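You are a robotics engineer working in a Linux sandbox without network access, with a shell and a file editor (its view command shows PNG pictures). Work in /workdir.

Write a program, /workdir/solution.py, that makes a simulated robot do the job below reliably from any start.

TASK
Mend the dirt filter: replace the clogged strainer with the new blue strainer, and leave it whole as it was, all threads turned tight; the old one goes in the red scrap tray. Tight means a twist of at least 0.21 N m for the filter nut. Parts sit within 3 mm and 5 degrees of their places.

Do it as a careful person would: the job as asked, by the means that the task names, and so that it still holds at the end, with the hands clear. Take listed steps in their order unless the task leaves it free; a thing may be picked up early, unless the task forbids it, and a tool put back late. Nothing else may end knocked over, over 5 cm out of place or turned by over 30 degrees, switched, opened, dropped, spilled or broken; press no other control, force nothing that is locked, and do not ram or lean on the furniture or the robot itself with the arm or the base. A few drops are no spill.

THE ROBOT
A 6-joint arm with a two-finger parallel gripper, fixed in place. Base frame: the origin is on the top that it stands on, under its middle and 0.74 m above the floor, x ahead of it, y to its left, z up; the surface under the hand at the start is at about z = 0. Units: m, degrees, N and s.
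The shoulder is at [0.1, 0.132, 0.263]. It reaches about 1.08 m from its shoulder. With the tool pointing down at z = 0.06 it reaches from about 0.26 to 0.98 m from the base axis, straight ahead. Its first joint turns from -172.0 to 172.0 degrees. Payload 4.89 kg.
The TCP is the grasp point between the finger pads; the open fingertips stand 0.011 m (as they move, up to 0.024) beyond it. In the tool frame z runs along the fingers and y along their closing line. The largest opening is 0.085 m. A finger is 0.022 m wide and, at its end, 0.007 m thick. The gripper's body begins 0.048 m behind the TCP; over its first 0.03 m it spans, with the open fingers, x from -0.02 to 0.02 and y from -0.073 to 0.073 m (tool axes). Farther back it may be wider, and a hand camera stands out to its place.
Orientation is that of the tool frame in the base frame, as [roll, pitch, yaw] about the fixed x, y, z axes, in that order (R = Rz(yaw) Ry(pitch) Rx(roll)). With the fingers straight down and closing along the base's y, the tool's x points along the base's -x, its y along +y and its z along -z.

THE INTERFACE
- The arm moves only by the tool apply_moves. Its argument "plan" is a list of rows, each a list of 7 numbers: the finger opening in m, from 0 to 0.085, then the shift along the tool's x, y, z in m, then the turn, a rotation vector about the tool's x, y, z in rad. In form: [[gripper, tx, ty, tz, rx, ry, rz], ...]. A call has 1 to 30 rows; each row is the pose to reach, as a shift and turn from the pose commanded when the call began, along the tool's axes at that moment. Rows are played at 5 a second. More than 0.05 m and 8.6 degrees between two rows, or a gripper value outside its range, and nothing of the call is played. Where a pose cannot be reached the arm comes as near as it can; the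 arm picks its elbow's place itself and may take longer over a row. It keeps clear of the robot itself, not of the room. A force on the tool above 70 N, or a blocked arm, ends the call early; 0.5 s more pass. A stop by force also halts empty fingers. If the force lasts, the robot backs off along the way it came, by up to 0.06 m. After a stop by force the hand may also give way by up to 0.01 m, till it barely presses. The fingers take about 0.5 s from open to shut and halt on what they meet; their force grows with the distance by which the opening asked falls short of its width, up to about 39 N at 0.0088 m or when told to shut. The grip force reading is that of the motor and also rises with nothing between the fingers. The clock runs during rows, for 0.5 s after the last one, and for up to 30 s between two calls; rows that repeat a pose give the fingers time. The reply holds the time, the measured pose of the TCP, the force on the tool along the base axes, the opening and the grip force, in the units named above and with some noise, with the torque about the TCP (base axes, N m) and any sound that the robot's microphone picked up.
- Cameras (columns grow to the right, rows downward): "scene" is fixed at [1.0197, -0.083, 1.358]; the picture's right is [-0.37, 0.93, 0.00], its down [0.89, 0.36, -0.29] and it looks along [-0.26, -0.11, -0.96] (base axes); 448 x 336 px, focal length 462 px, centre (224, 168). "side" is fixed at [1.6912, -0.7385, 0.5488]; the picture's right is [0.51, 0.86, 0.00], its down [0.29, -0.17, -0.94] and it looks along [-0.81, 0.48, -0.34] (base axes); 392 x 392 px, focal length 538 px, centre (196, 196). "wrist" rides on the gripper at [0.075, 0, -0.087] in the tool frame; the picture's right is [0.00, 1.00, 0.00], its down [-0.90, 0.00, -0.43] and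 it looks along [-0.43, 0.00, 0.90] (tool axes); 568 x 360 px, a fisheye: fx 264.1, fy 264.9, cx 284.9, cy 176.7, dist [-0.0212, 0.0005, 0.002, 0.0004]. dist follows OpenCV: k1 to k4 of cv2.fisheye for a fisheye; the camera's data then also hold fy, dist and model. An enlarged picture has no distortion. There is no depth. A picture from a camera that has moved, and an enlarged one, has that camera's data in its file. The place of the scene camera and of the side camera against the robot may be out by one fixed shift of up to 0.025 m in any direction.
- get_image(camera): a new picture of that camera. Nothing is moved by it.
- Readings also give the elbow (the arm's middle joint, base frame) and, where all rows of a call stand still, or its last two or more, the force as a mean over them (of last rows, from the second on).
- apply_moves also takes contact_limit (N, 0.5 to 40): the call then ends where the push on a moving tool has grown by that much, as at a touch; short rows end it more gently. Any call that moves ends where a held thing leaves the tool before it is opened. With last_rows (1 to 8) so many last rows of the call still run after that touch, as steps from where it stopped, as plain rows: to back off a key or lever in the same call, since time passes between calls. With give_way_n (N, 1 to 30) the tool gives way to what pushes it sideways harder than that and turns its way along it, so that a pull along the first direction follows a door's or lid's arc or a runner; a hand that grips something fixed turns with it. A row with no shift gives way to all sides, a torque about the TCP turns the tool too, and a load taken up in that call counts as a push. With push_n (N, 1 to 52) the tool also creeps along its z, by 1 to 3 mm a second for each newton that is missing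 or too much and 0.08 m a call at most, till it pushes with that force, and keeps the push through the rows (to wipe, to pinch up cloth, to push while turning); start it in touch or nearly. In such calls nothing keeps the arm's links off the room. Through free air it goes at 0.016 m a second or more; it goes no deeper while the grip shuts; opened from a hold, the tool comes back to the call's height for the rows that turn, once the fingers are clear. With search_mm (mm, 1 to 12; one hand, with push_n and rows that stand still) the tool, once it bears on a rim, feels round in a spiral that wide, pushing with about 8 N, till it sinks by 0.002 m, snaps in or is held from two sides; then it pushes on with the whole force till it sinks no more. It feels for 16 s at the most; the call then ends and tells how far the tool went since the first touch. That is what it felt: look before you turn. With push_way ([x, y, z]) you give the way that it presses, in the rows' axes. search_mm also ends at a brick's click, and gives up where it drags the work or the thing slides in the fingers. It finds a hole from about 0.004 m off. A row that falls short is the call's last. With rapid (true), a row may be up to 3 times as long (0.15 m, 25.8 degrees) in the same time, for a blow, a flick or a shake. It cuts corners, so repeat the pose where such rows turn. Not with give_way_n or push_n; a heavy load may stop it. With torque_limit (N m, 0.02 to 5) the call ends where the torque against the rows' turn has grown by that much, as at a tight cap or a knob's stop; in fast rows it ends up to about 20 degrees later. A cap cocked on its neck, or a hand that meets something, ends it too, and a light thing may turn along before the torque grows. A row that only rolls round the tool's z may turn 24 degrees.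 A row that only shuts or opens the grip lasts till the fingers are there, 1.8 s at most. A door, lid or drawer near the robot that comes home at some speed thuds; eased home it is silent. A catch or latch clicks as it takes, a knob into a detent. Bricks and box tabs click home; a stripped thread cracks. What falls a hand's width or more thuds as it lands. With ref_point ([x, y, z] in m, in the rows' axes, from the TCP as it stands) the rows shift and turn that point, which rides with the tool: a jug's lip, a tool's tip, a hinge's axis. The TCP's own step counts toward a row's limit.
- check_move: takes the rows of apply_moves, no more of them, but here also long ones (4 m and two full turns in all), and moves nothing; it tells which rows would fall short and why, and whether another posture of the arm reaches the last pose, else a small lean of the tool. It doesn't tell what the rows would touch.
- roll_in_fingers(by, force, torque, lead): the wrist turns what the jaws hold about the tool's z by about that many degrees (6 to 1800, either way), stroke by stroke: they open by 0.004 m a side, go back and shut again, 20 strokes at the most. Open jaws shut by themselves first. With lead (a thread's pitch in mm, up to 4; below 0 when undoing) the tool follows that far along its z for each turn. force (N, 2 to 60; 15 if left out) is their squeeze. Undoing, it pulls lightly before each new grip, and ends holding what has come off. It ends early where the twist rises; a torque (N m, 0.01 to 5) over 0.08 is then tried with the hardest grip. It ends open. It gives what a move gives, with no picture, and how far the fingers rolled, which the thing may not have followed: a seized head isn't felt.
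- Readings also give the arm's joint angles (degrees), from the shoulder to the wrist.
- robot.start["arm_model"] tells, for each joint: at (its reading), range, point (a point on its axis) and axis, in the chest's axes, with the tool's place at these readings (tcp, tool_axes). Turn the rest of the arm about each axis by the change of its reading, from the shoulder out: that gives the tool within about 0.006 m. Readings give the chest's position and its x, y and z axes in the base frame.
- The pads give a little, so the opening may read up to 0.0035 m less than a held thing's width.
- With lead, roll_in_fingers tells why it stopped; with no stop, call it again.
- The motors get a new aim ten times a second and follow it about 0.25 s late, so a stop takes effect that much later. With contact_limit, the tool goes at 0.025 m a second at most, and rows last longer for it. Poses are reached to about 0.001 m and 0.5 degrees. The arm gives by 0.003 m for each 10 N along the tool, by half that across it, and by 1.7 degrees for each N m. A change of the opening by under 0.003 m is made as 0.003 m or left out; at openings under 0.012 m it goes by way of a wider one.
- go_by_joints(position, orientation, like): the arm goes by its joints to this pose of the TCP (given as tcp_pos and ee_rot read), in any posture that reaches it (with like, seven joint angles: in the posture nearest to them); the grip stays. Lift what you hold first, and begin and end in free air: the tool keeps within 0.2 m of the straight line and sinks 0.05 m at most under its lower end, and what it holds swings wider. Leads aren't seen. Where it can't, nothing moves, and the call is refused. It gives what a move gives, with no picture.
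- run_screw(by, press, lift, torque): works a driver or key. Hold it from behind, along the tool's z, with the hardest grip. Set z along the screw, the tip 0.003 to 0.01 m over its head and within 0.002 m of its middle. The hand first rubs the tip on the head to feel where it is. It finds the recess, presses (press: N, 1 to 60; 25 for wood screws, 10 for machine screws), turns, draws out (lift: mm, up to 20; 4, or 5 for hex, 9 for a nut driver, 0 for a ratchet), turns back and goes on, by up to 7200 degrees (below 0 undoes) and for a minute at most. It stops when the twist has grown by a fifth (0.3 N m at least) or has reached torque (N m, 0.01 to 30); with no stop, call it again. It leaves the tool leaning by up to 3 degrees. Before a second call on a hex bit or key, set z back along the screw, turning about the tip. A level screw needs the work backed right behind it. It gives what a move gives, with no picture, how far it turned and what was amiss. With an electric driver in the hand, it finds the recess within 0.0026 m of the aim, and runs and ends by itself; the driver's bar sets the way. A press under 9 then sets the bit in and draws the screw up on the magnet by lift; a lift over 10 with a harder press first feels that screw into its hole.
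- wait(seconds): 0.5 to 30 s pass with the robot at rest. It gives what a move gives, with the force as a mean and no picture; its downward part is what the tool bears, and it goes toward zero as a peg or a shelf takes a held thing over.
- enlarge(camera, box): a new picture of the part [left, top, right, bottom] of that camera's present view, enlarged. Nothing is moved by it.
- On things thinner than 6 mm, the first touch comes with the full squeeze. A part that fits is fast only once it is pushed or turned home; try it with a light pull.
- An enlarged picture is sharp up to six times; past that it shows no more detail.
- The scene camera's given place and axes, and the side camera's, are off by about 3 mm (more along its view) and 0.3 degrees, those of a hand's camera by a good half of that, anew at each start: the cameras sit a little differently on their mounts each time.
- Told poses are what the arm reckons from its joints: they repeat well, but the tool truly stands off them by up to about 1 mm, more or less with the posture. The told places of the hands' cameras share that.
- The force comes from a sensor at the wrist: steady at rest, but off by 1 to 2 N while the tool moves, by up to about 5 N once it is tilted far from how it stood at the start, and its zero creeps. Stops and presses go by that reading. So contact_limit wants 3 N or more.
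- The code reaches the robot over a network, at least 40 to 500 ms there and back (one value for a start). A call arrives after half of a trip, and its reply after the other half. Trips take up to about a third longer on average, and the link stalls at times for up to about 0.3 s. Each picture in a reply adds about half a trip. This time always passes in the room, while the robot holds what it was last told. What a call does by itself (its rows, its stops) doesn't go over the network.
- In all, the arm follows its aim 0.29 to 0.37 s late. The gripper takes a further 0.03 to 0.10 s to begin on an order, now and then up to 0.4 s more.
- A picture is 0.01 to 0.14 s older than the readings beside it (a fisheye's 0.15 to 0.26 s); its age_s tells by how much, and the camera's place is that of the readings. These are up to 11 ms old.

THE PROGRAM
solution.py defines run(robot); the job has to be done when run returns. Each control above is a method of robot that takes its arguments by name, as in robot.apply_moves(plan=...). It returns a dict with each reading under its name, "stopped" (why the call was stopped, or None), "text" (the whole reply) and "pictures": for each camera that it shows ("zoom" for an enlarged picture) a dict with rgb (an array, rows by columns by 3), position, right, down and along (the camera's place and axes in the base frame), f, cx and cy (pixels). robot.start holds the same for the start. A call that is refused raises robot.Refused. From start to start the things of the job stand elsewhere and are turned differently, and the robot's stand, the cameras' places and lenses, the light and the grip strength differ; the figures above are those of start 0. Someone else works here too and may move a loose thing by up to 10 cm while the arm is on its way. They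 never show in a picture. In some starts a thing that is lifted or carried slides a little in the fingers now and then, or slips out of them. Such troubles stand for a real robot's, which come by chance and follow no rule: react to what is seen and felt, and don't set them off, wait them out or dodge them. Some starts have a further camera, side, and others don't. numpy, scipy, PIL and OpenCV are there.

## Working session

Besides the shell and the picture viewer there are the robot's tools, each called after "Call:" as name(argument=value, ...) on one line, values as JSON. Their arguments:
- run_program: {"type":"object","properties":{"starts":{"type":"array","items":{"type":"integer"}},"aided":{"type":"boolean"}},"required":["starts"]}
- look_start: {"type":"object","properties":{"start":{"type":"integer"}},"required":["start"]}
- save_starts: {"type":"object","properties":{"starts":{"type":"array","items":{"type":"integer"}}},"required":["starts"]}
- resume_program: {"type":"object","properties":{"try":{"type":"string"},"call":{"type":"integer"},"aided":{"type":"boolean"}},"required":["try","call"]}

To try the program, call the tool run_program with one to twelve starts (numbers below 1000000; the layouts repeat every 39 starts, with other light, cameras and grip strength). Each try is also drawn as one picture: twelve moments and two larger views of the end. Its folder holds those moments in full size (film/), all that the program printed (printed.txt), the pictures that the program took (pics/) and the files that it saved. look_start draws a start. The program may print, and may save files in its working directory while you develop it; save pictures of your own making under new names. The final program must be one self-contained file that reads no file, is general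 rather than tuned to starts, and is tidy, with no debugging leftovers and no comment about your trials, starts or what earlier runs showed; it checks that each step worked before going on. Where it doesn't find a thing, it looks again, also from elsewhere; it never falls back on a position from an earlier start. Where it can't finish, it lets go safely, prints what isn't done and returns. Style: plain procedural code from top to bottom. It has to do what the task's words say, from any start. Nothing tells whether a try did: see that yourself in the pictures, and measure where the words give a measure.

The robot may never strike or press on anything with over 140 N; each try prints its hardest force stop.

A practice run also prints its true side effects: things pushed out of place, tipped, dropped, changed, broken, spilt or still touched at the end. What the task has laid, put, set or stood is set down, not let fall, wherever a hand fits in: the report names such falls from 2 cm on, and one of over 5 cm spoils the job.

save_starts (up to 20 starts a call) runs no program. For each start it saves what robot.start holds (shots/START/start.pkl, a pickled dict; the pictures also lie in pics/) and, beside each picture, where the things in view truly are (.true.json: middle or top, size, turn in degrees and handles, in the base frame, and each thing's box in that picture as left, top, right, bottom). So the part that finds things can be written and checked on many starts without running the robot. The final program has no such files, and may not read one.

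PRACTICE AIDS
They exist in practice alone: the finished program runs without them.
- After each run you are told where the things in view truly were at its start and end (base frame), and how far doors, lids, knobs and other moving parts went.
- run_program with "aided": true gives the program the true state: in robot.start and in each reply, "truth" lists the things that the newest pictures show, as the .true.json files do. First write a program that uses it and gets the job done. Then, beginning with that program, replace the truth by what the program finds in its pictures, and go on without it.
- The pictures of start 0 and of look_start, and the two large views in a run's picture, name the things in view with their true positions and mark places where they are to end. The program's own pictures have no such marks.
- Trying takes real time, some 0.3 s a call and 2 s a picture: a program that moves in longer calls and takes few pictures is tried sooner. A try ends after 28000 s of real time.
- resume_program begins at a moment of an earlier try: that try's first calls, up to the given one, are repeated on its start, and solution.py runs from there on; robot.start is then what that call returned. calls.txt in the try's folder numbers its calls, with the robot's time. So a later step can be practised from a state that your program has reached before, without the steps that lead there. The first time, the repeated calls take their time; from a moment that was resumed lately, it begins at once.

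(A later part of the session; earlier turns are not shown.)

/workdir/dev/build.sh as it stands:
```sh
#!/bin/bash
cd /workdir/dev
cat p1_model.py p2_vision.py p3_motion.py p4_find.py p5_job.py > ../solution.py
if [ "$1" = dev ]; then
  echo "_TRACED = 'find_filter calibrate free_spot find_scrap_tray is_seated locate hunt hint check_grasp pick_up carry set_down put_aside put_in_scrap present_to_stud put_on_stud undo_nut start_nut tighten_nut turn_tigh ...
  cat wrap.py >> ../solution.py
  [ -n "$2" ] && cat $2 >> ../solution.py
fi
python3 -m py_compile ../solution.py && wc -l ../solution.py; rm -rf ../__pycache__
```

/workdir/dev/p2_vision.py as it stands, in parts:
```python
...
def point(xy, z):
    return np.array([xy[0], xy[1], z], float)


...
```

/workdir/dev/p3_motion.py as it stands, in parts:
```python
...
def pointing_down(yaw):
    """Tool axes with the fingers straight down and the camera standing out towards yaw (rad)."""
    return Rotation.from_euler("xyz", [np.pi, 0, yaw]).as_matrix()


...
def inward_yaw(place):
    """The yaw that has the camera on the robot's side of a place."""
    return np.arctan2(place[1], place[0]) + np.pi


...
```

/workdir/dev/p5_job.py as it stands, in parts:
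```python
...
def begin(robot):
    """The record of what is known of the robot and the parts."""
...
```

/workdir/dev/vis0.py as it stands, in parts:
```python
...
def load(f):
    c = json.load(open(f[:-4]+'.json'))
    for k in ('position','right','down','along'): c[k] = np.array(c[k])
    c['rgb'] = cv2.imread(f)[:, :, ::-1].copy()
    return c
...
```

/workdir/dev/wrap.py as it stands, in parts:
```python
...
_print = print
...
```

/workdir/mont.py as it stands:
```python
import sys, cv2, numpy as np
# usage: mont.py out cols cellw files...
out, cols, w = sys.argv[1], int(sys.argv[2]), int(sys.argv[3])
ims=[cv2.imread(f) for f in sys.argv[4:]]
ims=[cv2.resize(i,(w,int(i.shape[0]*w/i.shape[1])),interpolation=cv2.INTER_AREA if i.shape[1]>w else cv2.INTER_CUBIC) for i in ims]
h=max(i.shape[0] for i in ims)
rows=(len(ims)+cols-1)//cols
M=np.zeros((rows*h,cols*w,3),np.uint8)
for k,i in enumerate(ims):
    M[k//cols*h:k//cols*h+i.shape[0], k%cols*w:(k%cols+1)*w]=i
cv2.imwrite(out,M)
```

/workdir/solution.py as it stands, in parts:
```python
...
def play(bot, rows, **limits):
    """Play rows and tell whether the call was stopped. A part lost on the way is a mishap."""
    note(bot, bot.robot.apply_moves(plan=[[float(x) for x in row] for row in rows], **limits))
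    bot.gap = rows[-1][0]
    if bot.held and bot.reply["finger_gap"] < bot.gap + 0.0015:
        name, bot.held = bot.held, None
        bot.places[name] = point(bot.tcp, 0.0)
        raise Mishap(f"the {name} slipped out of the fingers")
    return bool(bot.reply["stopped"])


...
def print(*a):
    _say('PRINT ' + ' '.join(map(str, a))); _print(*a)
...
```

View /tmp/m.png

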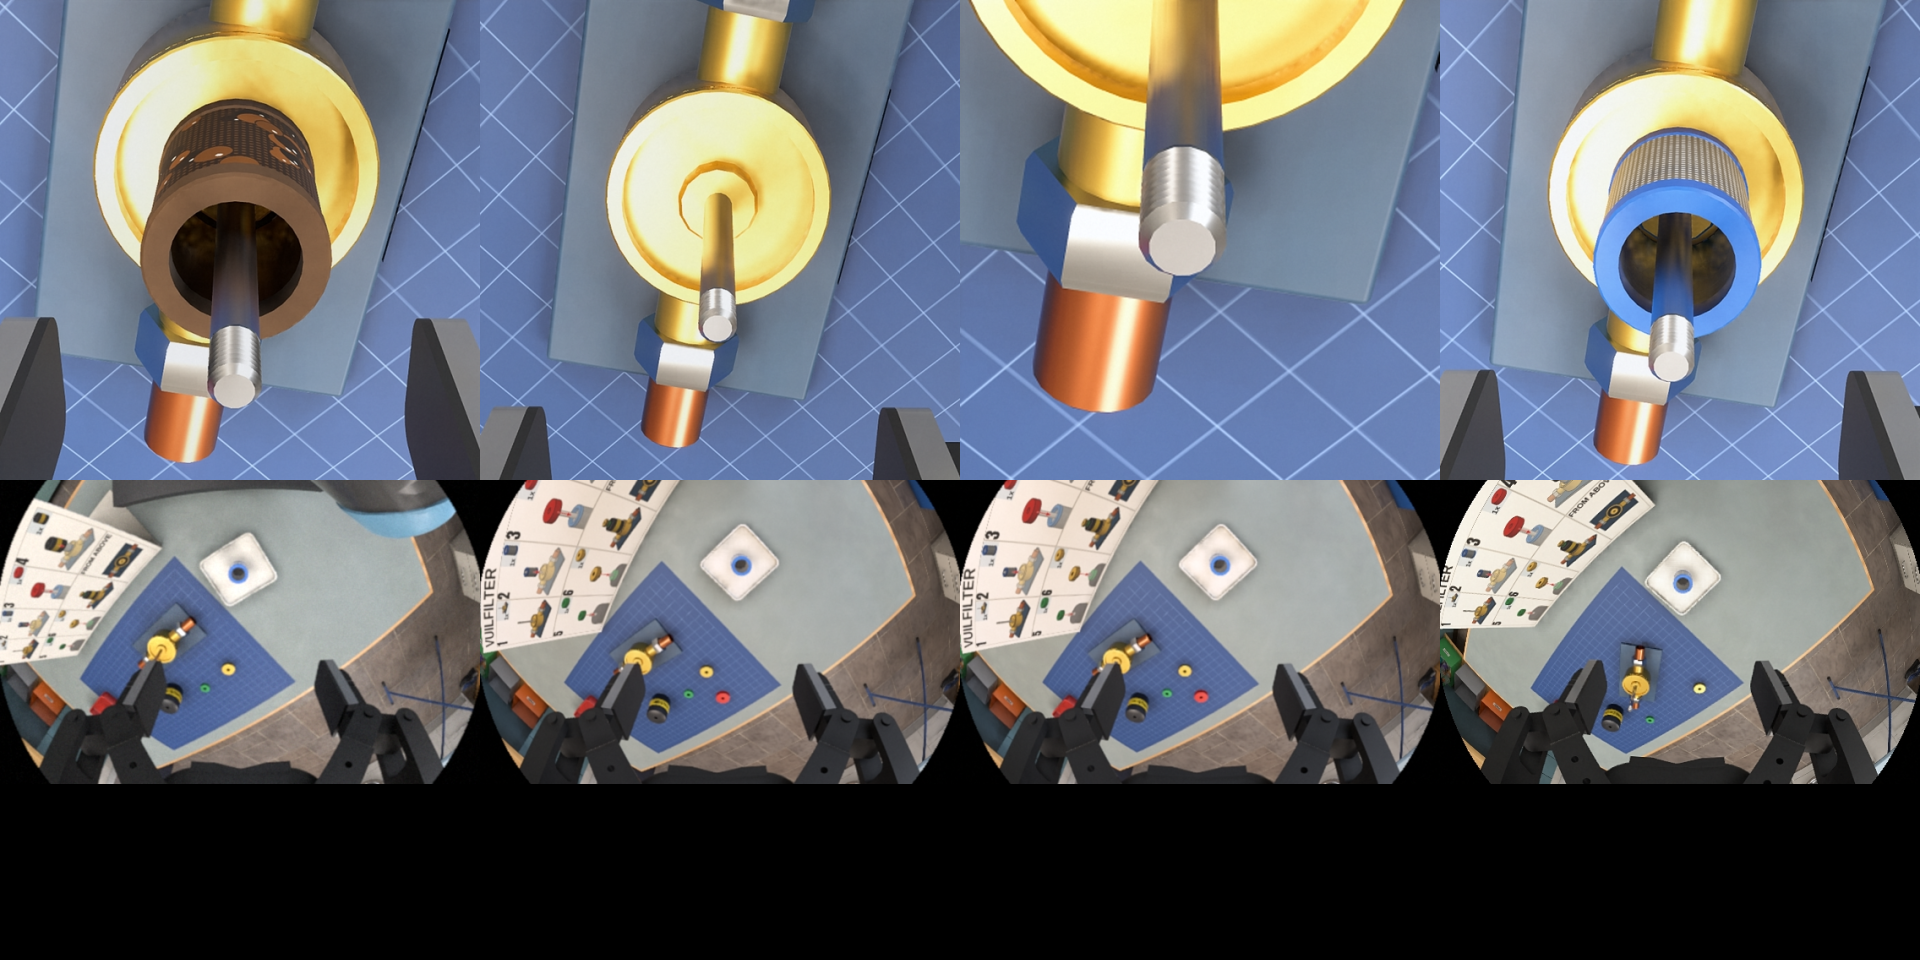

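```bash
cd /workdir/dev && cat > offline.py <<'EOF'
"""python3 offline.py RUN : replays a try's own solution.py against its recorded replies; gives calls = [(name, kw, reply)]"""
import sys, os, pickle
class Done(BaseException): pass
def replay(run, src=None, upto=None):
    run=os.path.abspath(run); g={}; exec(open(src or run+'/solution.py').read(), g)
    rec=pickle.load(open(run+'/replies.pkl','rb')); calls=[]
    class Fake:
        Refused=type('Refused',(Exception,),{}); start=g['_unpack'](rec[0][1])
        def __getattr__(self,k):
            def call(**kw):
                n=len(calls)+1
                if n>=len(rec) or (upto and n>upto): raise Done
                assert rec[n][0]==k,(n,k,rec[n][0]); r=g['_unpack'](rec[n][1]); calls.append((k,kw,r)); return r
            return call
    g['_REPLAY']=None; cwd=os.getcwd(); os.makedirs('/tmp/off',exist_ok=True); os.chdir('/tmp/off')
    try: g['run'](Fake())
    except Done: pass
    finally: os.chdir(cwd)
    return g, Fake.start, calls
EOF
cat > t4.py <<'EOF'
from offline import *
import numpy as np
from scipy.spatial.transform import Rotation as R
np.set_printoptions(precision=2, suppress=True, linewidth=200)
g,st,calls=replay('../runs/010_start0')
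p=np.array(st['tcp_pos']); A=R.from_euler('xyz',st['ee_rot'],degrees=True)
E=[]
for i,(k,kw,r) in enumerate(calls,1):
    if k!='apply_moves': continue
    row=np.array(kw['plan'][-1]); p=p+A.apply(row[1:4]); A=A*R.from_rotvec(row[4:])
    m=np.array(r['tcp_pos']); B=R.from_euler('xyz',r['ee_rot'],degrees=True)
    if r['stopped']: p=m; A=B; 
    if i<20 or 53<i<68 or 150<i<183: print(i,len(kw['plan']),(row[1:4]*1e3),'e',(m-p)*1e3,np.degrees((B*A.inv()).as_rotvec()), 'STOP' if r['stopped'] else '')
EOF
time python3 t4.py
```

```text
the ring magnet does not come home; trying again
the ring magnet does not come home; trying again
Done: the blue strainer is in, the nut is tight and the clogged strainer is in the scrap tray.
1 1 [  0.   -0.  -30.9] e [-0.2  0.2  0.1] [-0.  0.  0.] 
2 4 [-110.7866  -99.8206    0.1   ] e [-0.2866 -0.0794 -0.1   ] [0.1464 0.2803 0.0862] 
5 2 [-41.685   -2.9722  -0.2235] e [0.2375 0.1096 0.2765] [-0.0183 -0.0977 -0.0655] 
6 2 [ 0.9024 -0.1058 60.3954] e [ 0.5496 -0.281   0.1756] [-0.002   0.0009 -0.2169] 
8 2 [50.268   0.1997  0.0877] e [ 0.6126  0.3265 -0.1238] [ 0.0968 -0.015   0.1316] 
9 1 [-0.0359 -0.4712 29.5992] e [ 0.1522  0.1964 -0.0246] [ 0.1301  0.1821 -0.02  ] 
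11 3 [-0.7645  0.2558 95.0979] e [ 0.0809 -0.068   0.5736] [-0.0179 -0.0974 -0.1716] 
13 5 [0. 0. 0.] e [ 0.0809 -0.068   0.2736] [0.1239 0.0825 0.2287] 
15 8 [0. 0. 0.] e [-0.1191  0.032   0.1736] [-0.2021 -0.2971  0.2299] 
17 4 [0. 0. 0.] e [ 0.0809 -0.168   0.2736] [-0.0761  0.0953  0.0282] 
19 1 [-1.7761 -1.8083 -0.0094] e [ 0.0357 -0.488  -0.0262] [-0.2821  0.0082  0.1278] 
54 2 [ -0.1706   0.0617 -79.0013] e [-0.3049  0.4848  0.1   ] [ 0.2137  0.0657 -0.0516] 
56 3 [  0.1482   0.2964 -84.8994] e [ 0.0926  0.2681 -0.2994] [ 0.     -0.     -0.0518] 
57 5 [ -39.0766 -159.6395 -109.7754] e [-0.2211  0.5461 -0.2994] [-0.1151 -0.0822 -0.1033] 
59 2 [49.7885 -0.3026 -0.0864] e [-0.0513  0.4157  0.3143] [ 0.1973 -0.0325 -0.0552] 
60 4 [ -0.03    -0.4674 125.6994] e [-0.1243  0.8295  0.4142] [-0.      0.0003 -0.0067] 
62 1 [-0.5569  0.1428 23.0545] e [-0.284   0.7589  0.669 ] [-0.2137 -0.0656  0.0417] 
63 3 [-0.1219  0.1436 13.7547] e [-0.0279  0.4372  0.1237] [0.0164 0.0987 0.0901] 
64 1 [0. 0. 0.] e [-0.0279  0.4372  0.1237] [0.0164 0.0987 0.0901] 
65 2 [  0.11     0.11   -31.4993] e [-0.3736  0.6281 -0.176 ] [0.0164 0.0987 0.0901] 
66 6 [-168.9399   43.2959   -0.7386] e [-0.3407 -0.118  -0.2711] [-0.0986  0.0165  0.0899] 
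151 1 [ 1.5963 -2.1749 27.1646] e [ 0.2966  1.652  -1.6818] [-0.0234 -0.2996 -0.0349] 
152 1 [-0.6413  0.5678 -0.4258] e [ 0.3702  1.7976 -2.2071] [ 0.059  -0.4146  0.0135] 
153 6 [ 0.0986 -0.2042 27.4707] e [ 1.2446  1.4718 -1.7374] [ 0.0097 -0.1023  0.0623] 
154 1 [0. 0. 0.] e [ 1.2446  1.4718 -1.8374] [ 0.0093 -0.1023 -0.4377] 
155 6 [   0.7404   -0.2468 -141.3971] e [ 0.0921  2.048  -2.2364] [ 0.0093 -0.1023 -0.4377] 
156 9 [-255.4545  -66.9598   -1.6207] e [ 0.3151  0.8911 -1.4245] [-0.3033 -0.1504 -0.4377] 
158 18 [ 0.7963 -0.1655 87.854 ] e [ 0.8846  1.0381 -0.8721] [-0.1711  0.0299 -0.4376] 
159 1 [ 0.2263 -0.6579  1.5528] e [ 0.6201  0.5417 -0.9169] [-0.0389  0.2102 -0.4374] 
160 1 [-0.1701  0.5317 -0.0465] e [ 0.1649  1.3454 -1.3651] [-0.123  -0.2826 -0.4377] 
161 1 [-0.5946 -0.7147 -0.4417] e [ 0.0975  1.3484 -1.1079] [ 0.0093 -0.1023 -0.4381] 
162 4 [-0.1124 -0.022  15.2529] e [0. 0. 0.] [0. 0. 0.] STOP
163 1 [0. 0. 0.] e [0.  0.1 0. ] [0. 0. 0.] 
164 3 [  0.9902   0.3464 -82.8966] e [-0.5443  0.0808  0.2   ] [-0.3127 -0.0469 -0.0003] 
166 1 [ -0.0258  -0.0775 -14.7998] e [-0.7564 -0.1384  0.6002] [ 0.0297 -0.4112 -0.0003] 
167 5 [ -82.211  -137.6033   -0.5302] e [0.314  0.5506 1.134 ] [-0.0524 -0.2962  0.0486] 
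168 3 [ 0.7938 -0.7054 85.6029] e [1.1272 0.2606 0.9279] [-0.2495 -0.2634  0.0976] 
170 2 [ 0.3517  0.3195 63.9569] e [ 0.752  -0.1711  1.082 ] [-0.4467 -0.2306  0.1467] 
171 1 [-0.6349  0.2601  0.1567] e [1.1834 0.077  0.7411] [-0.2163 -0.0665  0.1951] 
172 1 [ 0.3862 -0.3136 -0.3422] e [1.5151 0.3245 0.2991] [-0.4135 -0.0335  0.2438] 
173 1 [ 0.2863 -0.3    -0.4414] e [0.8472 0.2739 1.0583] [-0.1508 -0.2807  0.2919] 
174 4 [-0.5945  0.0757 16.2604] e [0.3577 0.082  0.5188] [-0.1009  0.0151  0.3408] 
175 1 [0. 0. 0.] e [0.7577 0.282  0.6188] [-0.1009  0.0151  0.3408] 
176 6 [   0.7624    0.     -145.5976] e [-0.2032  0.4382  0.3194] [-0.2327 -0.1655  0.3409] 
177 6 [ 79.2298 139.0455  -0.4044] e [-0.1437  1.0945 -0.2499] [-0.3147 -0.0503  0.3414] 
179 1 [ 0.8659 -0.7012 10.1147] e [-0.6426  0.5979 -0.0359] [-0.1674 -0.3793  0.3409] 
180 1 [-0.4319  0.512   0.216 ] e [-0.2547  0.5652 -0.0219] [-0.2493 -0.2641  0.3414] 
181 1 [ 0.3895 -0.0289  0.0127] e [ 0.2342  0.4277 -0.1119] [-0.3313 -0.1489  0.342 ] 
182 1 [ 0.5047  0.0533 -0.0873] e [-0.5778 -0.2098 -0.5021] [-0.3147 -0.0503  0.3422] 
real	0m4.812s
user	0m4.002s
sys	0m0.392s
```

```bash
cd /workdir/dev && cat > t5.py <<'EOF'
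import re,sys,glob,numpy as np
# bias of measured foot heights, per part and place
H={'nut':.123,'seal collar':.114,'bowl':.046,'ring magnet':.092,'clogged strainer':.046,'blue strainer':.046}
for run in sorted(glob.glob(sys.argv[1])):
    out={}; name=None
    for l in open(run+'/log.txt'):
        m=re.match(r"> locate \['(.*)'\]",l)
        if m: name=m.group(1)
        m=re.match(r"< locate \[(.*?)\]",l)
        if m:
            z=float(m.group(1).split()[2]); t=H[name] if z>.03 else (.004 if 'strainer' in name else 0)
            out.setdefault(name,[]).append(round((z-t)*1e3,1))
    print(run[-10:],out)
EOF
python3 t5.py '../runs/010*'
cat > t6.py <<'EOF'
from offline import *
import numpy as np, cv2
np.set_printoptions(precision=2, suppress=True, linewidth=200)
for s,c,n in ((0,[.399,.005],134),(3,[.3,-.016],140),(1,[.368,.099],None)):
    rec=pickle.load(open(f'../runs/010_start{s}/replies.pkl','rb')); g={}; exec(open('../solution.py').read(),g)
    n=n or [i for i,(k,r) in enumerate(rec) if k=='get_image' and i>141 and 'wrist' in r['pictures']][0]
    cam=g['_unpack'](rec[n][1])['pictures']['wrist']
    rgb,pl=g['top_view'](cam,np.array([*c,.05]),.025,.0008); r=np.linalg.norm(pl[...,:2]-c,axis=2)
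    hsv=cv2.cvtColor(rgb.astype(np.float32)/255,cv2.COLOR_RGB2HSV)
    f=(r>.0135)&(r<.017); print(s,np.percentile(hsv[f],[10,50,90],axis=0).T)
    cv2.imwrite(f'/tmp/b{s}.png',cv2.resize(rgb[...,::-1],None,fx=6,fy=6))
EOF
python3 t6.py; cd ..; python3 mont.py /tmp/m.png 3 378 /tmp/b0.png /tmp/b1.png /tmp/b3.png
```

```text
010_start0 {'nut': [-0.6, -1.0], 'seal collar': [-1.0, -0.3, -1.4], 'bowl': [-1.7, -1.3, -2.2], 'ring magnet': [-1.4, -0.3, -1.2], 'clogged strainer': [-1.6, -1.6], 'blue strainer': [-1.8]}
010_start1 {'nut': [-1.1], 'seal collar': [-0.1, -0.5], 'bowl': [-1.3, -1.5], 'ring magnet': [-0.2, -0.6], 'clogged strainer': [-1.1, -1.0, -1.1]}
010_start2 {'nut': [-0.7, -2.3], 'seal collar': [-1.3, 0.5, -1.2], 'bowl': [-2.9, 0.7, -2.3], 'ring magnet': [-1.4, 0.9, -0.8], 'clogged strainer': [-2.4, -1.2], 'blue strainer': [-2.0]}
010_start3 {'nut': [-1.6], 'seal collar': [-0.2, -0.6], 'bowl': [-1.1, -1.2], 'ring magnet': [-0.4, -0.2], 'clogged strainer': [-1.2, -0.8], 'blue strainer': [-1.6, -1.4, -1.6, -1.4, -1.1, -1.6, -1.2, -1.6]}
0 [[217.8948 219.     220.2654]
 [  0.2108   0.4381   0.5132]
 [  0.7373   0.851    0.9102]]
3 [[219.5238 220.9346 222.5   ]
 [  0.215    0.4568   0.528 ]
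 [  0.7569   0.898    0.9647]]
1 [[217.9487 219.2079 222.4413]
 [  0.2679   0.461    0.5256]
 [  0.7329   0.8529   0.8863]]
```

View /tmp/m.png

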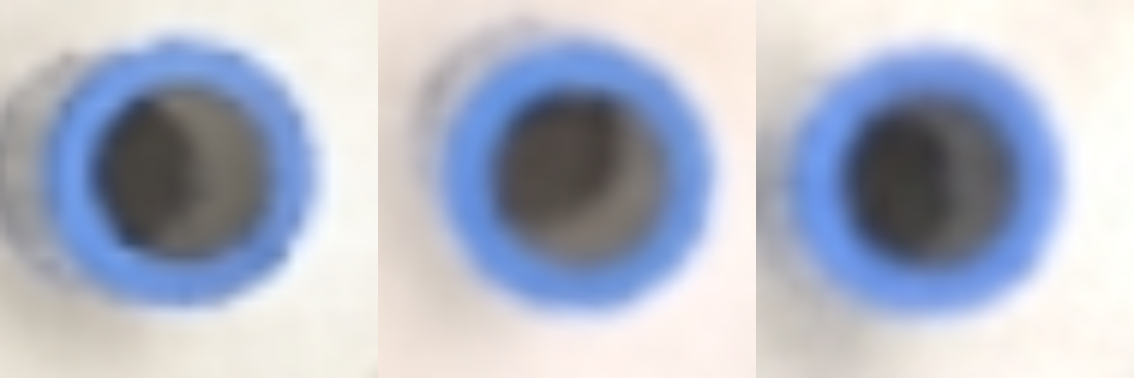

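```bash
cd /workdir/dev
cat > x1.py <<'EOF'
def _run(robot):
    robot = robot._r
    bot = begin(robot)
    t = [t for t in robot.start['truth'] if t['name'] == 'blue strainer']
    c = np.array(t[0]['centre']) if t else np.array([0.3, -0.016, 0])
    def chk(p, axes):
        r = robot.check_move(plan=[[0.06, *map(float, bot.axes.T @ (p - bot.tcp)), *map(float, Rotation.from_matrix(bot.axes.T @ axes).as_rotvec())]])
        return r
    r = chk(point(c, 0.05), pointing_down(inward_yaw(c))); _print({k: v for k, v in r.items() if k != 'pictures'})
    r = chk(point(c, 0.3), pointing_down(inward_yaw(c))); _print({k: v for k, v in r.items() if k != 'pictures'})
    for dr in (0, -0.03, -0.06):
        cc = c * (1 + dr / np.hypot(*c[:2]))
        _print(dr, [(d, chk(point(cc, 0.05), pointing_down(inward_yaw(c) + np.radians(d)))['text'][:40]) for d in (0, -45, -90, -135, -175, 90)])
EOF
./build.sh dev x1.py
```

```text
1038 ../solution.py
```

Call:
run_program(starts=[3,5], aided=true)

```text
start 3: the program ran to its end; ended at 6 s after 20 calls; force stops 0; side effects: none; picture: runs/011_start3/film.png
truly, at the start (base frame, m): filter head middle [0.45, -0.19, 0.066], turned 127.0 degrees; blue strainer middle [0.3, -0.016, 0.027], turned 119.0 degrees; filter bowl middle [0.45, -0.19, 0.08], turned 127.0 degrees; seal collar middle [0.45, -0.19, 0.118], turned 127.0 degrees; filter nut middle [0.45, -0.19, 0.131], turned 127.0 degrees; scrap top [0.711, -0.463, 0.004], turned 129.0 degrees
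truly, at the end (base frame, m): filter head middle [0.45, -0.19, 0.066], turned 127.0 degrees; blue strainer middle [0.3, -0.016, 0.027], turned 119.0 degrees; filter bowl middle [0.45, -0.19, 0.08], turned 127.0 degrees; seal collar middle [0.45, -0.19, 0.118], turned 127.0 degrees; filter nut middle [0.45, -0.19, 0.131], turned 127.0 degrees; scrap top [0.711, -0.463, 0.004], turned 129.0 degrees
_z': [0.0, 0.132]}, {'name': 'blue strainer', 'centre': [0.3, -0.016, 0.027], 'size': [0.036, 0.036, 0.046], 'yaw': 119.0, 'tilt': 0, 'foot_top_z': [0.004, 0.05]}, {'name': 'filter bowl', 'centre': [0.45, -0.19, 0.08], 'size': [0.055, 0.055, 0.068], 'yaw': 127.0, 'tilt': 0, 'foot_top_z': [0.046, 0.114]}, {'name': 'seal collar', 'centre': [0.45, -0.19, 0.118], 'size': [0.025, 0.025, 0.009], 'yaw': 127.0, 'tilt': 0, 'foot_top_z': [0.114, 0.123]}, {'name': 'filter nut', 'centre': [0.45, -0.19, 0.131], 'size': [0.032, 0.032, 0.016], 'yaw': 127.0, 'tilt': 0, 'foot_top_z': [0.123, 0.139]}, {'name': 'scrap', 'top': [0.711, -0.463, 0.004], 'size': [0.134, 0.114], 'yaw': 129.0}]}
{'stopped': None, 'text': 'every row is in reach', 'every row is in reach': '', 'truth': [{'name': 'filter head', 'centre': [0.45, -0.19, 0.066], 'size': [0.19, 0.1, 0.132], 'yaw': 127.0, 'tilt': 0, 'foot_top_z': [0.0, 0.132]}, {'name': 'blue strainer', 'centre': [0.3, -0.016, 0.027], 'size': [0.036, 0.036, 0.046], 'yaw': 119.0, 'tilt': 0, 'foot_top_z': [0.004, 0.05]}, {'name': 'filter bowl', 'centre': [0.45, -0.19, 0.08], 'size': [0.055, 0.055, 0.068], 'yaw': 127.0, 'tilt': 0, 'foot_top_z': [0.046, 0.114]}, {'name': 'seal collar', 'centre': [0.45, -0.19, 0.118], 'size': [0.025, 0.025, 0.009], 'yaw': 127.0, 'tilt': 0, 'foot_top_z': [0.114, 0.123]}, {'name': 'filter nut', 'centre': [0.45, -0.19, 0.131], 'size':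 [0.032, 0.032, 0.016], 'yaw': 127.0, 'tilt': 0, 'foot_top_z': [0.123, 0.139]}, {'name': 'scrap', 'top': [0.711, -0.463, 0.004], 'size': [0.134, 0.114], 'yaw': 129.0}]}
0 [(0, 'would fall short: row 1 (row 1: the arm '), (-45, 'would fall short: row 1 (row 1: the arm '), (-90, 'would fall short: row 1 (row 1: the arm '), (-135, 'would fall short: row 1 (row 1: the arm '), (-175, 'would fall short: row 1 (row 1: the arm '), (90, 'would fall short: row 1 (row 1: the arm ')]
-0.03 [(0, 'would fall short: row 1 (row 1: the arm '), (-45, 'would fall short: row 1 (row 1: the arm '), (-90, 'would fall short: row 1 (row 1: the arm '), (-135, 'would fall short: row 1 (row 1: the arm '), (-175, 'would fall short: row 1 (row 1: the arm '), (90, 'would fall short: row 1 (row 1: the arm ')]
-0.06 [(0, 'would fall short: row 1 (row 1: the arm '), (-45, 'would fall short: row 1 (row 1: the arm '), (-90, 'would fall short: row 1 (row 1: the arm '), (-135, 'would fall short: row 1 (row 1: the arm '), (-175, 'would fall short: row 1 (row 1: the arm '), (90, 'would fall short: row 1 (row 1: the arm ')]

start 5: the program ran to its end; ended at 1 s after 20 calls; force stops 0; side effects: none; picture: runs/011_start5/film.png
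truly, at the start (base frame, m): filter head middle [0.509, 0.0, 0.066], turned 167.0 degrees; blue strainer middle [0.27, 0.114, 0.027], turned 143.0 degrees; filter bowl middle [0.509, 0.0, 0.08], turned 167.0 degrees; seal collar middle [0.509, 0.0, 0.118], turned 167.0 degrees; filter nut middle [0.509, 0.0, 0.131], turned 167.0 degrees; scrap top [0.801, -0.255, 0.004], turned 140.0 degrees; spares tray middle [0.27, 0.114, 0.007], turned 143.0 degrees
truly, at the end (base frame, m): filter head middle [0.509, 0.0, 0.066], turned 167.0 degrees; blue strainer middle [0.27, 0.114, 0.027], turned 143.0 degrees; filter bowl middle [0.509, 0.0, 0.08], turned 167.0 degrees; seal collar middle [0.509, 0.0, 0.118], turned 167.0 degrees; filter nut middle [0.509, 0.0, 0.131], turned 167.0 degrees; scrap top [0.801, -0.255, 0.004], turned 140.0 degrees; spares tray middle [0.27, 0.114, 0.007], turned 143.0 degrees
0, 'foot_top_z': [0.046, 0.114]}, {'name': 'seal collar', 'centre': [0.509, 0.0, 0.118], 'size': [0.025, 0.025, 0.009], 'yaw': 167.0, 'tilt': 0, 'foot_top_z': [0.114, 0.123]}, {'name': 'filter nut', 'centre': [0.509, 0.0, 0.131], 'size': [0.032, 0.032, 0.016], 'yaw': 167.0, 'tilt': 0, 'foot_top_z': [0.123, 0.139]}, {'name': 'scrap', 'top': [0.801, -0.255, 0.004], 'size': [0.134, 0.114], 'yaw': 140.0}, {'name': 'spares tray', 'centre': [0.27, 0.114, 0.007], 'size': [0.12, 0.11, 0.014], 'yaw': 143.0, 'tilt': 0, 'foot_top_z': [0.0, 0.014]}]}
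{'stopped': None, 'text': 'every row is in reach', 'every row is in reach': '', 'truth': [{'name': 'filter head', 'centre': [0.509, 0.0, 0.066], 'size': [0.19, 0.1, 0.132], 'yaw': 167.0, 'tilt': 0, 'foot_top_z': [0.0, 0.132]}, {'name': 'blue strainer', 'centre': [0.27, 0.114, 0.027], 'size': [0.036, 0.036, 0.046], 'yaw': 143.0, 'tilt': 0, 'foot_top_z': [0.004, 0.05]}, {'name': 'filter bowl', 'centre': [0.509, 0.0, 0.08], 'size': [0.055, 0.055, 0.068], 'yaw': 167.0, 'tilt': 0, 'foot_top_z': [0.046, 0.114]}, {'name': 'seal collar', 'centre': [0.509, 0.0, 0.118], 'size': [0.025, 0.025, 0.009], 'yaw': 167.0, 'tilt': 0, 'foot_top_z': [0.114, 0.123]}, {'name': 'filter nut', 'centre': [0.509, 0.0, 0.131], 'size': [0.032, 0.032, 0.016], 'yaw': 167.0, 'tilt': 0, 'foot_top_z': [0.123, 0.139]}, {'name': 'scrap', 'top': [0.801, -0.255, 0.004], 'size': [0.134, 0.114], 'yaw': 140.0}, {'name': 'spares tray', 'centre': [0.27, 0.114, 0.007], 'size': [0.12, 0.11, 0.014], 'yaw': 143.0, 'tilt': 0, 'foot_top_z': [0.0, 0.014]}]}
0 [(0, 'would fall short: row 1 (row 1: the arm '), (-45, 'would fall short: row 1 (row 1: the arm '), (-90, 'would fall short: row 1 (row 1: the arm '), (-135, 'would fall short: row 1 (row 1: the arm '), (-175, 'would fall short: row 1 (row 1: the arm '), (90, 'would fall short: row 1 (row 1: the arm ')]
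-0.03 [(0, 'would fall short: row 1 (row 1: the arm '), (-45, 'would fall short: row 1 (row 1: the arm '), (-90, 'would fall short: row 1 (row 1: the arm '), (-135, 'would fall short: row 1 (row 1: the arm '), (-175, 'would fall short: row 1 (row 1: the arm '), (90, 'would fall short: row 1 (row 1: the arm ')]
-0.06 [(0, 'would fall short: row 1 (row 1: the arm '), (-45, 'would fall short: row 1 (row 1: the arm '), (-90, 'would fall short: row 1 (row 1: the arm '), (-135, 'would fall short: row 1 (row 1: the arm '), (-175, 'would fall short: row 1 (row 1: the arm '), (90, 'would fall short: row 1 (row 1: the arm ')]
```

```bash
cd /workdir && head -c 500 runs/011_start3/printed.txt; echo; head -c 500 runs/011_start5/printed.txt; echo; cat runs/011_start3/calls.txt | head -3; python3 mont.py /tmp/m.png 3 600 shots/3/pics/000_side.png shots/5/pics/000_scene.png shots/9/pics/000_scene.png $(ls shots/{0,7,18}/pics/000_side.png 2>/dev/null)
```

```text
{'stopped': None, 'text': "would fall short: row 1 (row 1: the arm would meet the robot's body; short by 0.045 m and 0.0 degrees; another posture of the arm reaches the last pose)", 'would fall short': "row 1 (row 1: the arm would meet the robot's body; short by 0.045 m and 0.0 degrees; another posture of the arm reaches the last pose)", 'truth': [{'name': 'filter head', 'centre': [0.45, -0.19, 0.066], 'size': [0.19, 0.1, 0.132], 'yaw': 127.0, 'tilt': 0, 'foot_top_z': [0.0, 0.132]}, {'name': 'bl
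{'stopped': None, 'text': "would fall short: row 1 (row 1: the arm would meet the robot's body; short by 0.045 m and 3.0 degrees; another posture of the arm reaches the last pose)", 'would fall short': "row 1 (row 1: the arm would meet the robot's body; short by 0.045 m and 3.0 degrees; another posture of the arm reaches the last pose)", 'truth': [{'name': 'filter head', 'centre': [0.509, 0.0, 0.066], 'size': [0.19, 0.1, 0.132], 'yaw': 167.0, 'tilt': 0, 'foot_top_z': [0.0, 0.132]}, {'name': 'blu
1 0.2 s check_move
2 0.5 s check_move
3 0.8 s check_move
```

View /tmp/m.png

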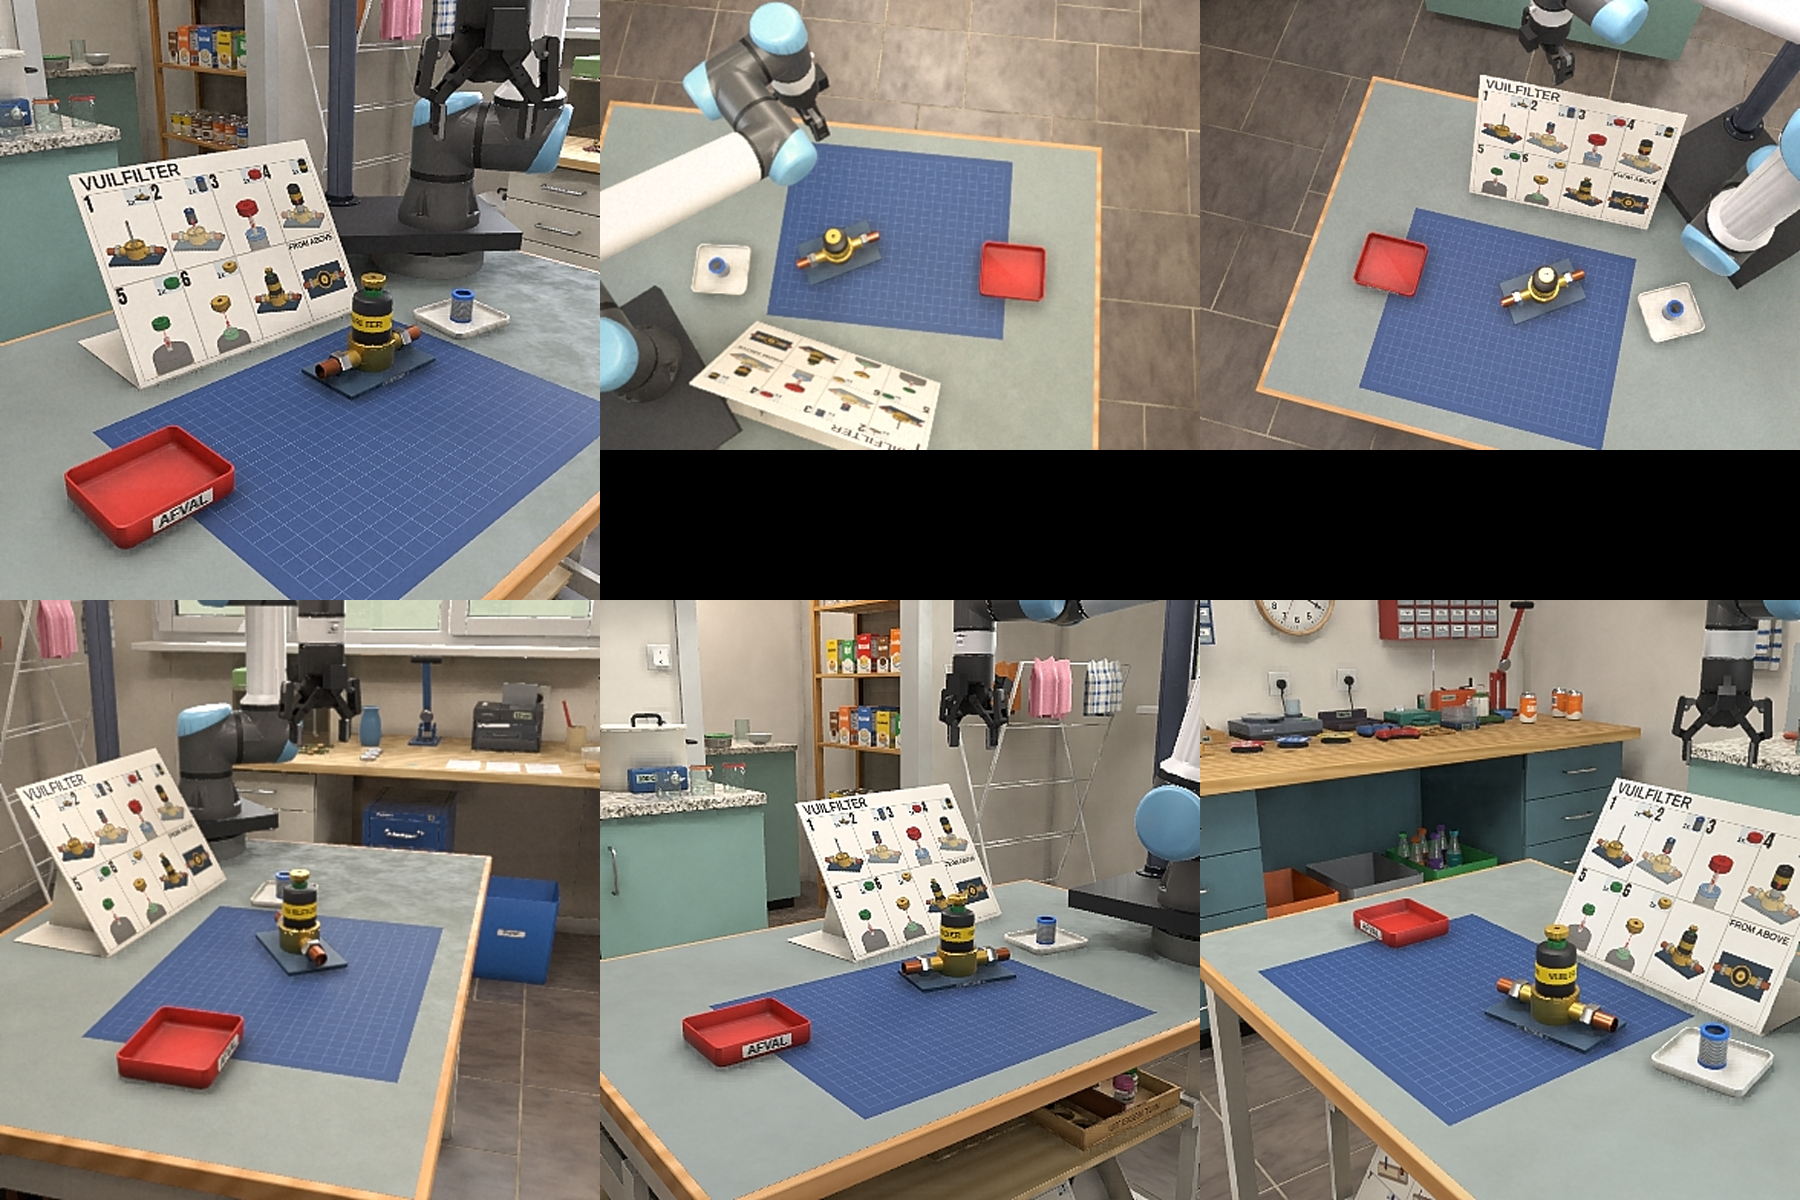

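```bash
cd /workdir && sed -n '/^> tighten_nut/,$p' runs/010_start2/log.txt | grep -v "^[<>]" | tail -26 | cut -c1-150; ls runs/009_start1; grep -n "Tz\|torque" runs/009_start1/printed.txt | tail -45 | cut -c1-160
```

```text
  #275 t=386.1 n=14 p=[0.5719, -0.0144, 0.1497] r=[-179.8, -0.1, -36.8] j7=-160.1 F=[-0.2, 0.0, 0.1] Tz=0.0 g=0.0428 ff=0.1 
  #276 t=392.8 n=29 p=[0.5717, -0.0139, 0.1488] r=[-179.9, 0.0, 43.2] j7=120.1 F=[-1.49, 3.73, 2.78] Tz=0.01 g=0.0296 ff=21.0 
  #277 t=394.2 n=2 p=[0.5718, -0.0144, 0.1487] r=[179.7, -0.1, 43.1] j7=120.1 F=[0.1, 0.1, 0.1] Tz=-0.01 g=0.0428 ff=0.0 
  #278 t=397.3 n=12 p=[0.5719, -0.0143, 0.1485] r=[-179.8, -0.3, -36.5] j7=-160.4 F=[0.0, 0.0, 0.1] Tz=-0.01 g=0.0428 ff=0.0 
  #279 t=398.2 n=1 p=[0.5713, -0.0149, 0.1495] r=[179.7, 0.1, -36.4] j7=-160.3 F=[-0.1, 0.0, 0.0] Tz=-0.02 g=0.0428 ff=0.1 
  #280 t=405.4 n=29 p=[0.5712, -0.0142, 0.1488] r=[-179.9, 0.1, 43.2] j7=120.0 F=[-0.62, -0.01, 3.2] Tz=0.0 g=0.0313 ff=22.5 
  #281 t=406.7 n=2 p=[0.5712, -0.0142, 0.1487] r=[-179.9, 0.1, 43.2] j7=120.0 F=[0.1, -0.3, 0.3] Tz=-0.01 g=0.0432 ff=0.0 
  #282 t=409.9 n=12 p=[0.5713, -0.0143, 0.1485] r=[179.8, -0.1, -36.8] j7=-159.9 F=[-0.3, -0.4, 0.4] Tz=-0.02 g=0.0432 ff=0.1 
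  #283 t=418.6 n=29 p=[0.5713, -0.0142, 0.1477] r=[-179.9, 0.2, 43.2] j7=120.1 F=[-0.96, 0.33, 2.97] Tz=0.01 g=0.0316 ff=30.5 
  #284 t=419.9 n=2 p=[0.5713, -0.0142, 0.1477] r=[-180.0, 0.2, 43.2] j7=120.1 F=[-0.1, -0.1, 0.1] Tz=-0.02 g=0.0428 ff=0.0 
  #285 t=423.1 n=12 p=[0.5714, -0.0143, 0.1475] r=[179.8, 0.1, -36.6] j7=-160.1 F=[-0.3, -0.1, 0.3] Tz=-0.01 g=0.0428 ff=0.0 
  #286 t=425.5 n=29 p=[0.5712, -0.0146, 0.1474] r=[179.7, 0.1, -97.9] j7=-99.0 F=[-0.4, 0.0, 0.3] Tz=-0.02 g=0.0304 ff=27.7 ['stopped in row 9: the to
  #287 t=426.7 n=2 p=[0.5712, -0.0146, 0.1474] r=[179.7, 0.1, -96.7] j7=-100.1 F=[0.0, -0.13, 0.17] Tz=-0.01 g=0.0435 ff=0.0 
  #288 t=427.7 n=0 p=[0.5712, -0.0146, 0.1474] r=[179.7, 0.1, -96.7] j7=-100.1 F=[0.0, -0.15, 0.13] Tz=-0.01 g=0.0435 ff=0.0 
  #289 t=428.8 n=0 p=[0.5712, -0.0146, 0.1474] r=[179.7, 0.1, -96.7] j7=-100.1 F=[0.02, -0.17, 0.1] Tz=-0.02 g=0.0435 ff=0.1 
  #290 t=430.6 n=1 p=[0.5711, -0.0147, 0.1476] r=[179.8, 0.1, -96.4] j7=-100.4 F=[0.01, -0.36, 0.59] Tz=0.23 g=0.0304 ff=38.7 
  #291 t=431.5 n=1 p=[0.5711, -0.0147, 0.1476] r=[179.8, 0.1, -101.9] j7=-95.0 F=[0.0, -0.8, 0.4] Tz=0.58 g=0.0304 ff=38.8 
  #292 t=432.6 n=0 p=[0.5711, -0.0147, 0.1475] r=[179.8, 0.1, -102.2] j7=-94.7 F=[-0.46, -0.58, 0.56] Tz=0.38 g=0.0304 ff=38.5 
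  #293 t=433.6 n=0 p=[0.5711, -0.0147, 0.1475] r=[179.8, 0.1, -102.3] j7=-94.5 F=[-0.45, -0.48, 0.53] Tz=0.37 g=0.0304 ff=38.3 
  #294 t=435.0 n=2 p=[0.5711, -0.0147, 0.1474] r=[179.8, 0.1, -102.9] j7=-94.0 F=[-0.25, -0.32, 0.12] Tz=-0.02 g=0.0432 ff=0.0 
  #295 t=435.9 n=1 p=[0.5712, -0.0148, 0.1752] r=[179.8, 0.1, -102.9] j7=-94.0 F=[-0.2, 0.0, -0.4] Tz=-0.02 g=0.0432 ff=0.0 
  #296 t=437.5 n=1 p=[0.5712, -0.0148, 0.1753] r=[-179.7, -0.1, -102.8] j7=-94.0 F=[-0.2, -0.1, -0.1] Tz=-0.02 g=0.0512 ff=0.1 
  #297 enlarge {'camera': 'wrist', 'box': [232, 143, 338, 249]} [('filter head', [0.571, -0.014, 0.066], 0), ('seal collar', [0.571, -0.015, 0.118], 0
    ring (array([ 0.5716, -0.0141,  0.139 ]), array([-0.,  0.]), 0.98)
  #298 t=439.4 n=5 p=[0.5714, -0.0141, 0.2995] r=[179.9, 0.1, -102.9] j7=-93.9 F=[0.0, -0.2, -0.1] Tz=-0.02 g=0.0512 ff=0.1 
PRINT Done: the blue strainer is in, the nut is tight and the clogged strainer is in the scrap tray.
calls.txt
film
film.png
pics
printed.txt
solution.py
34:torque: [0.18, 0.16, 0.25]
```

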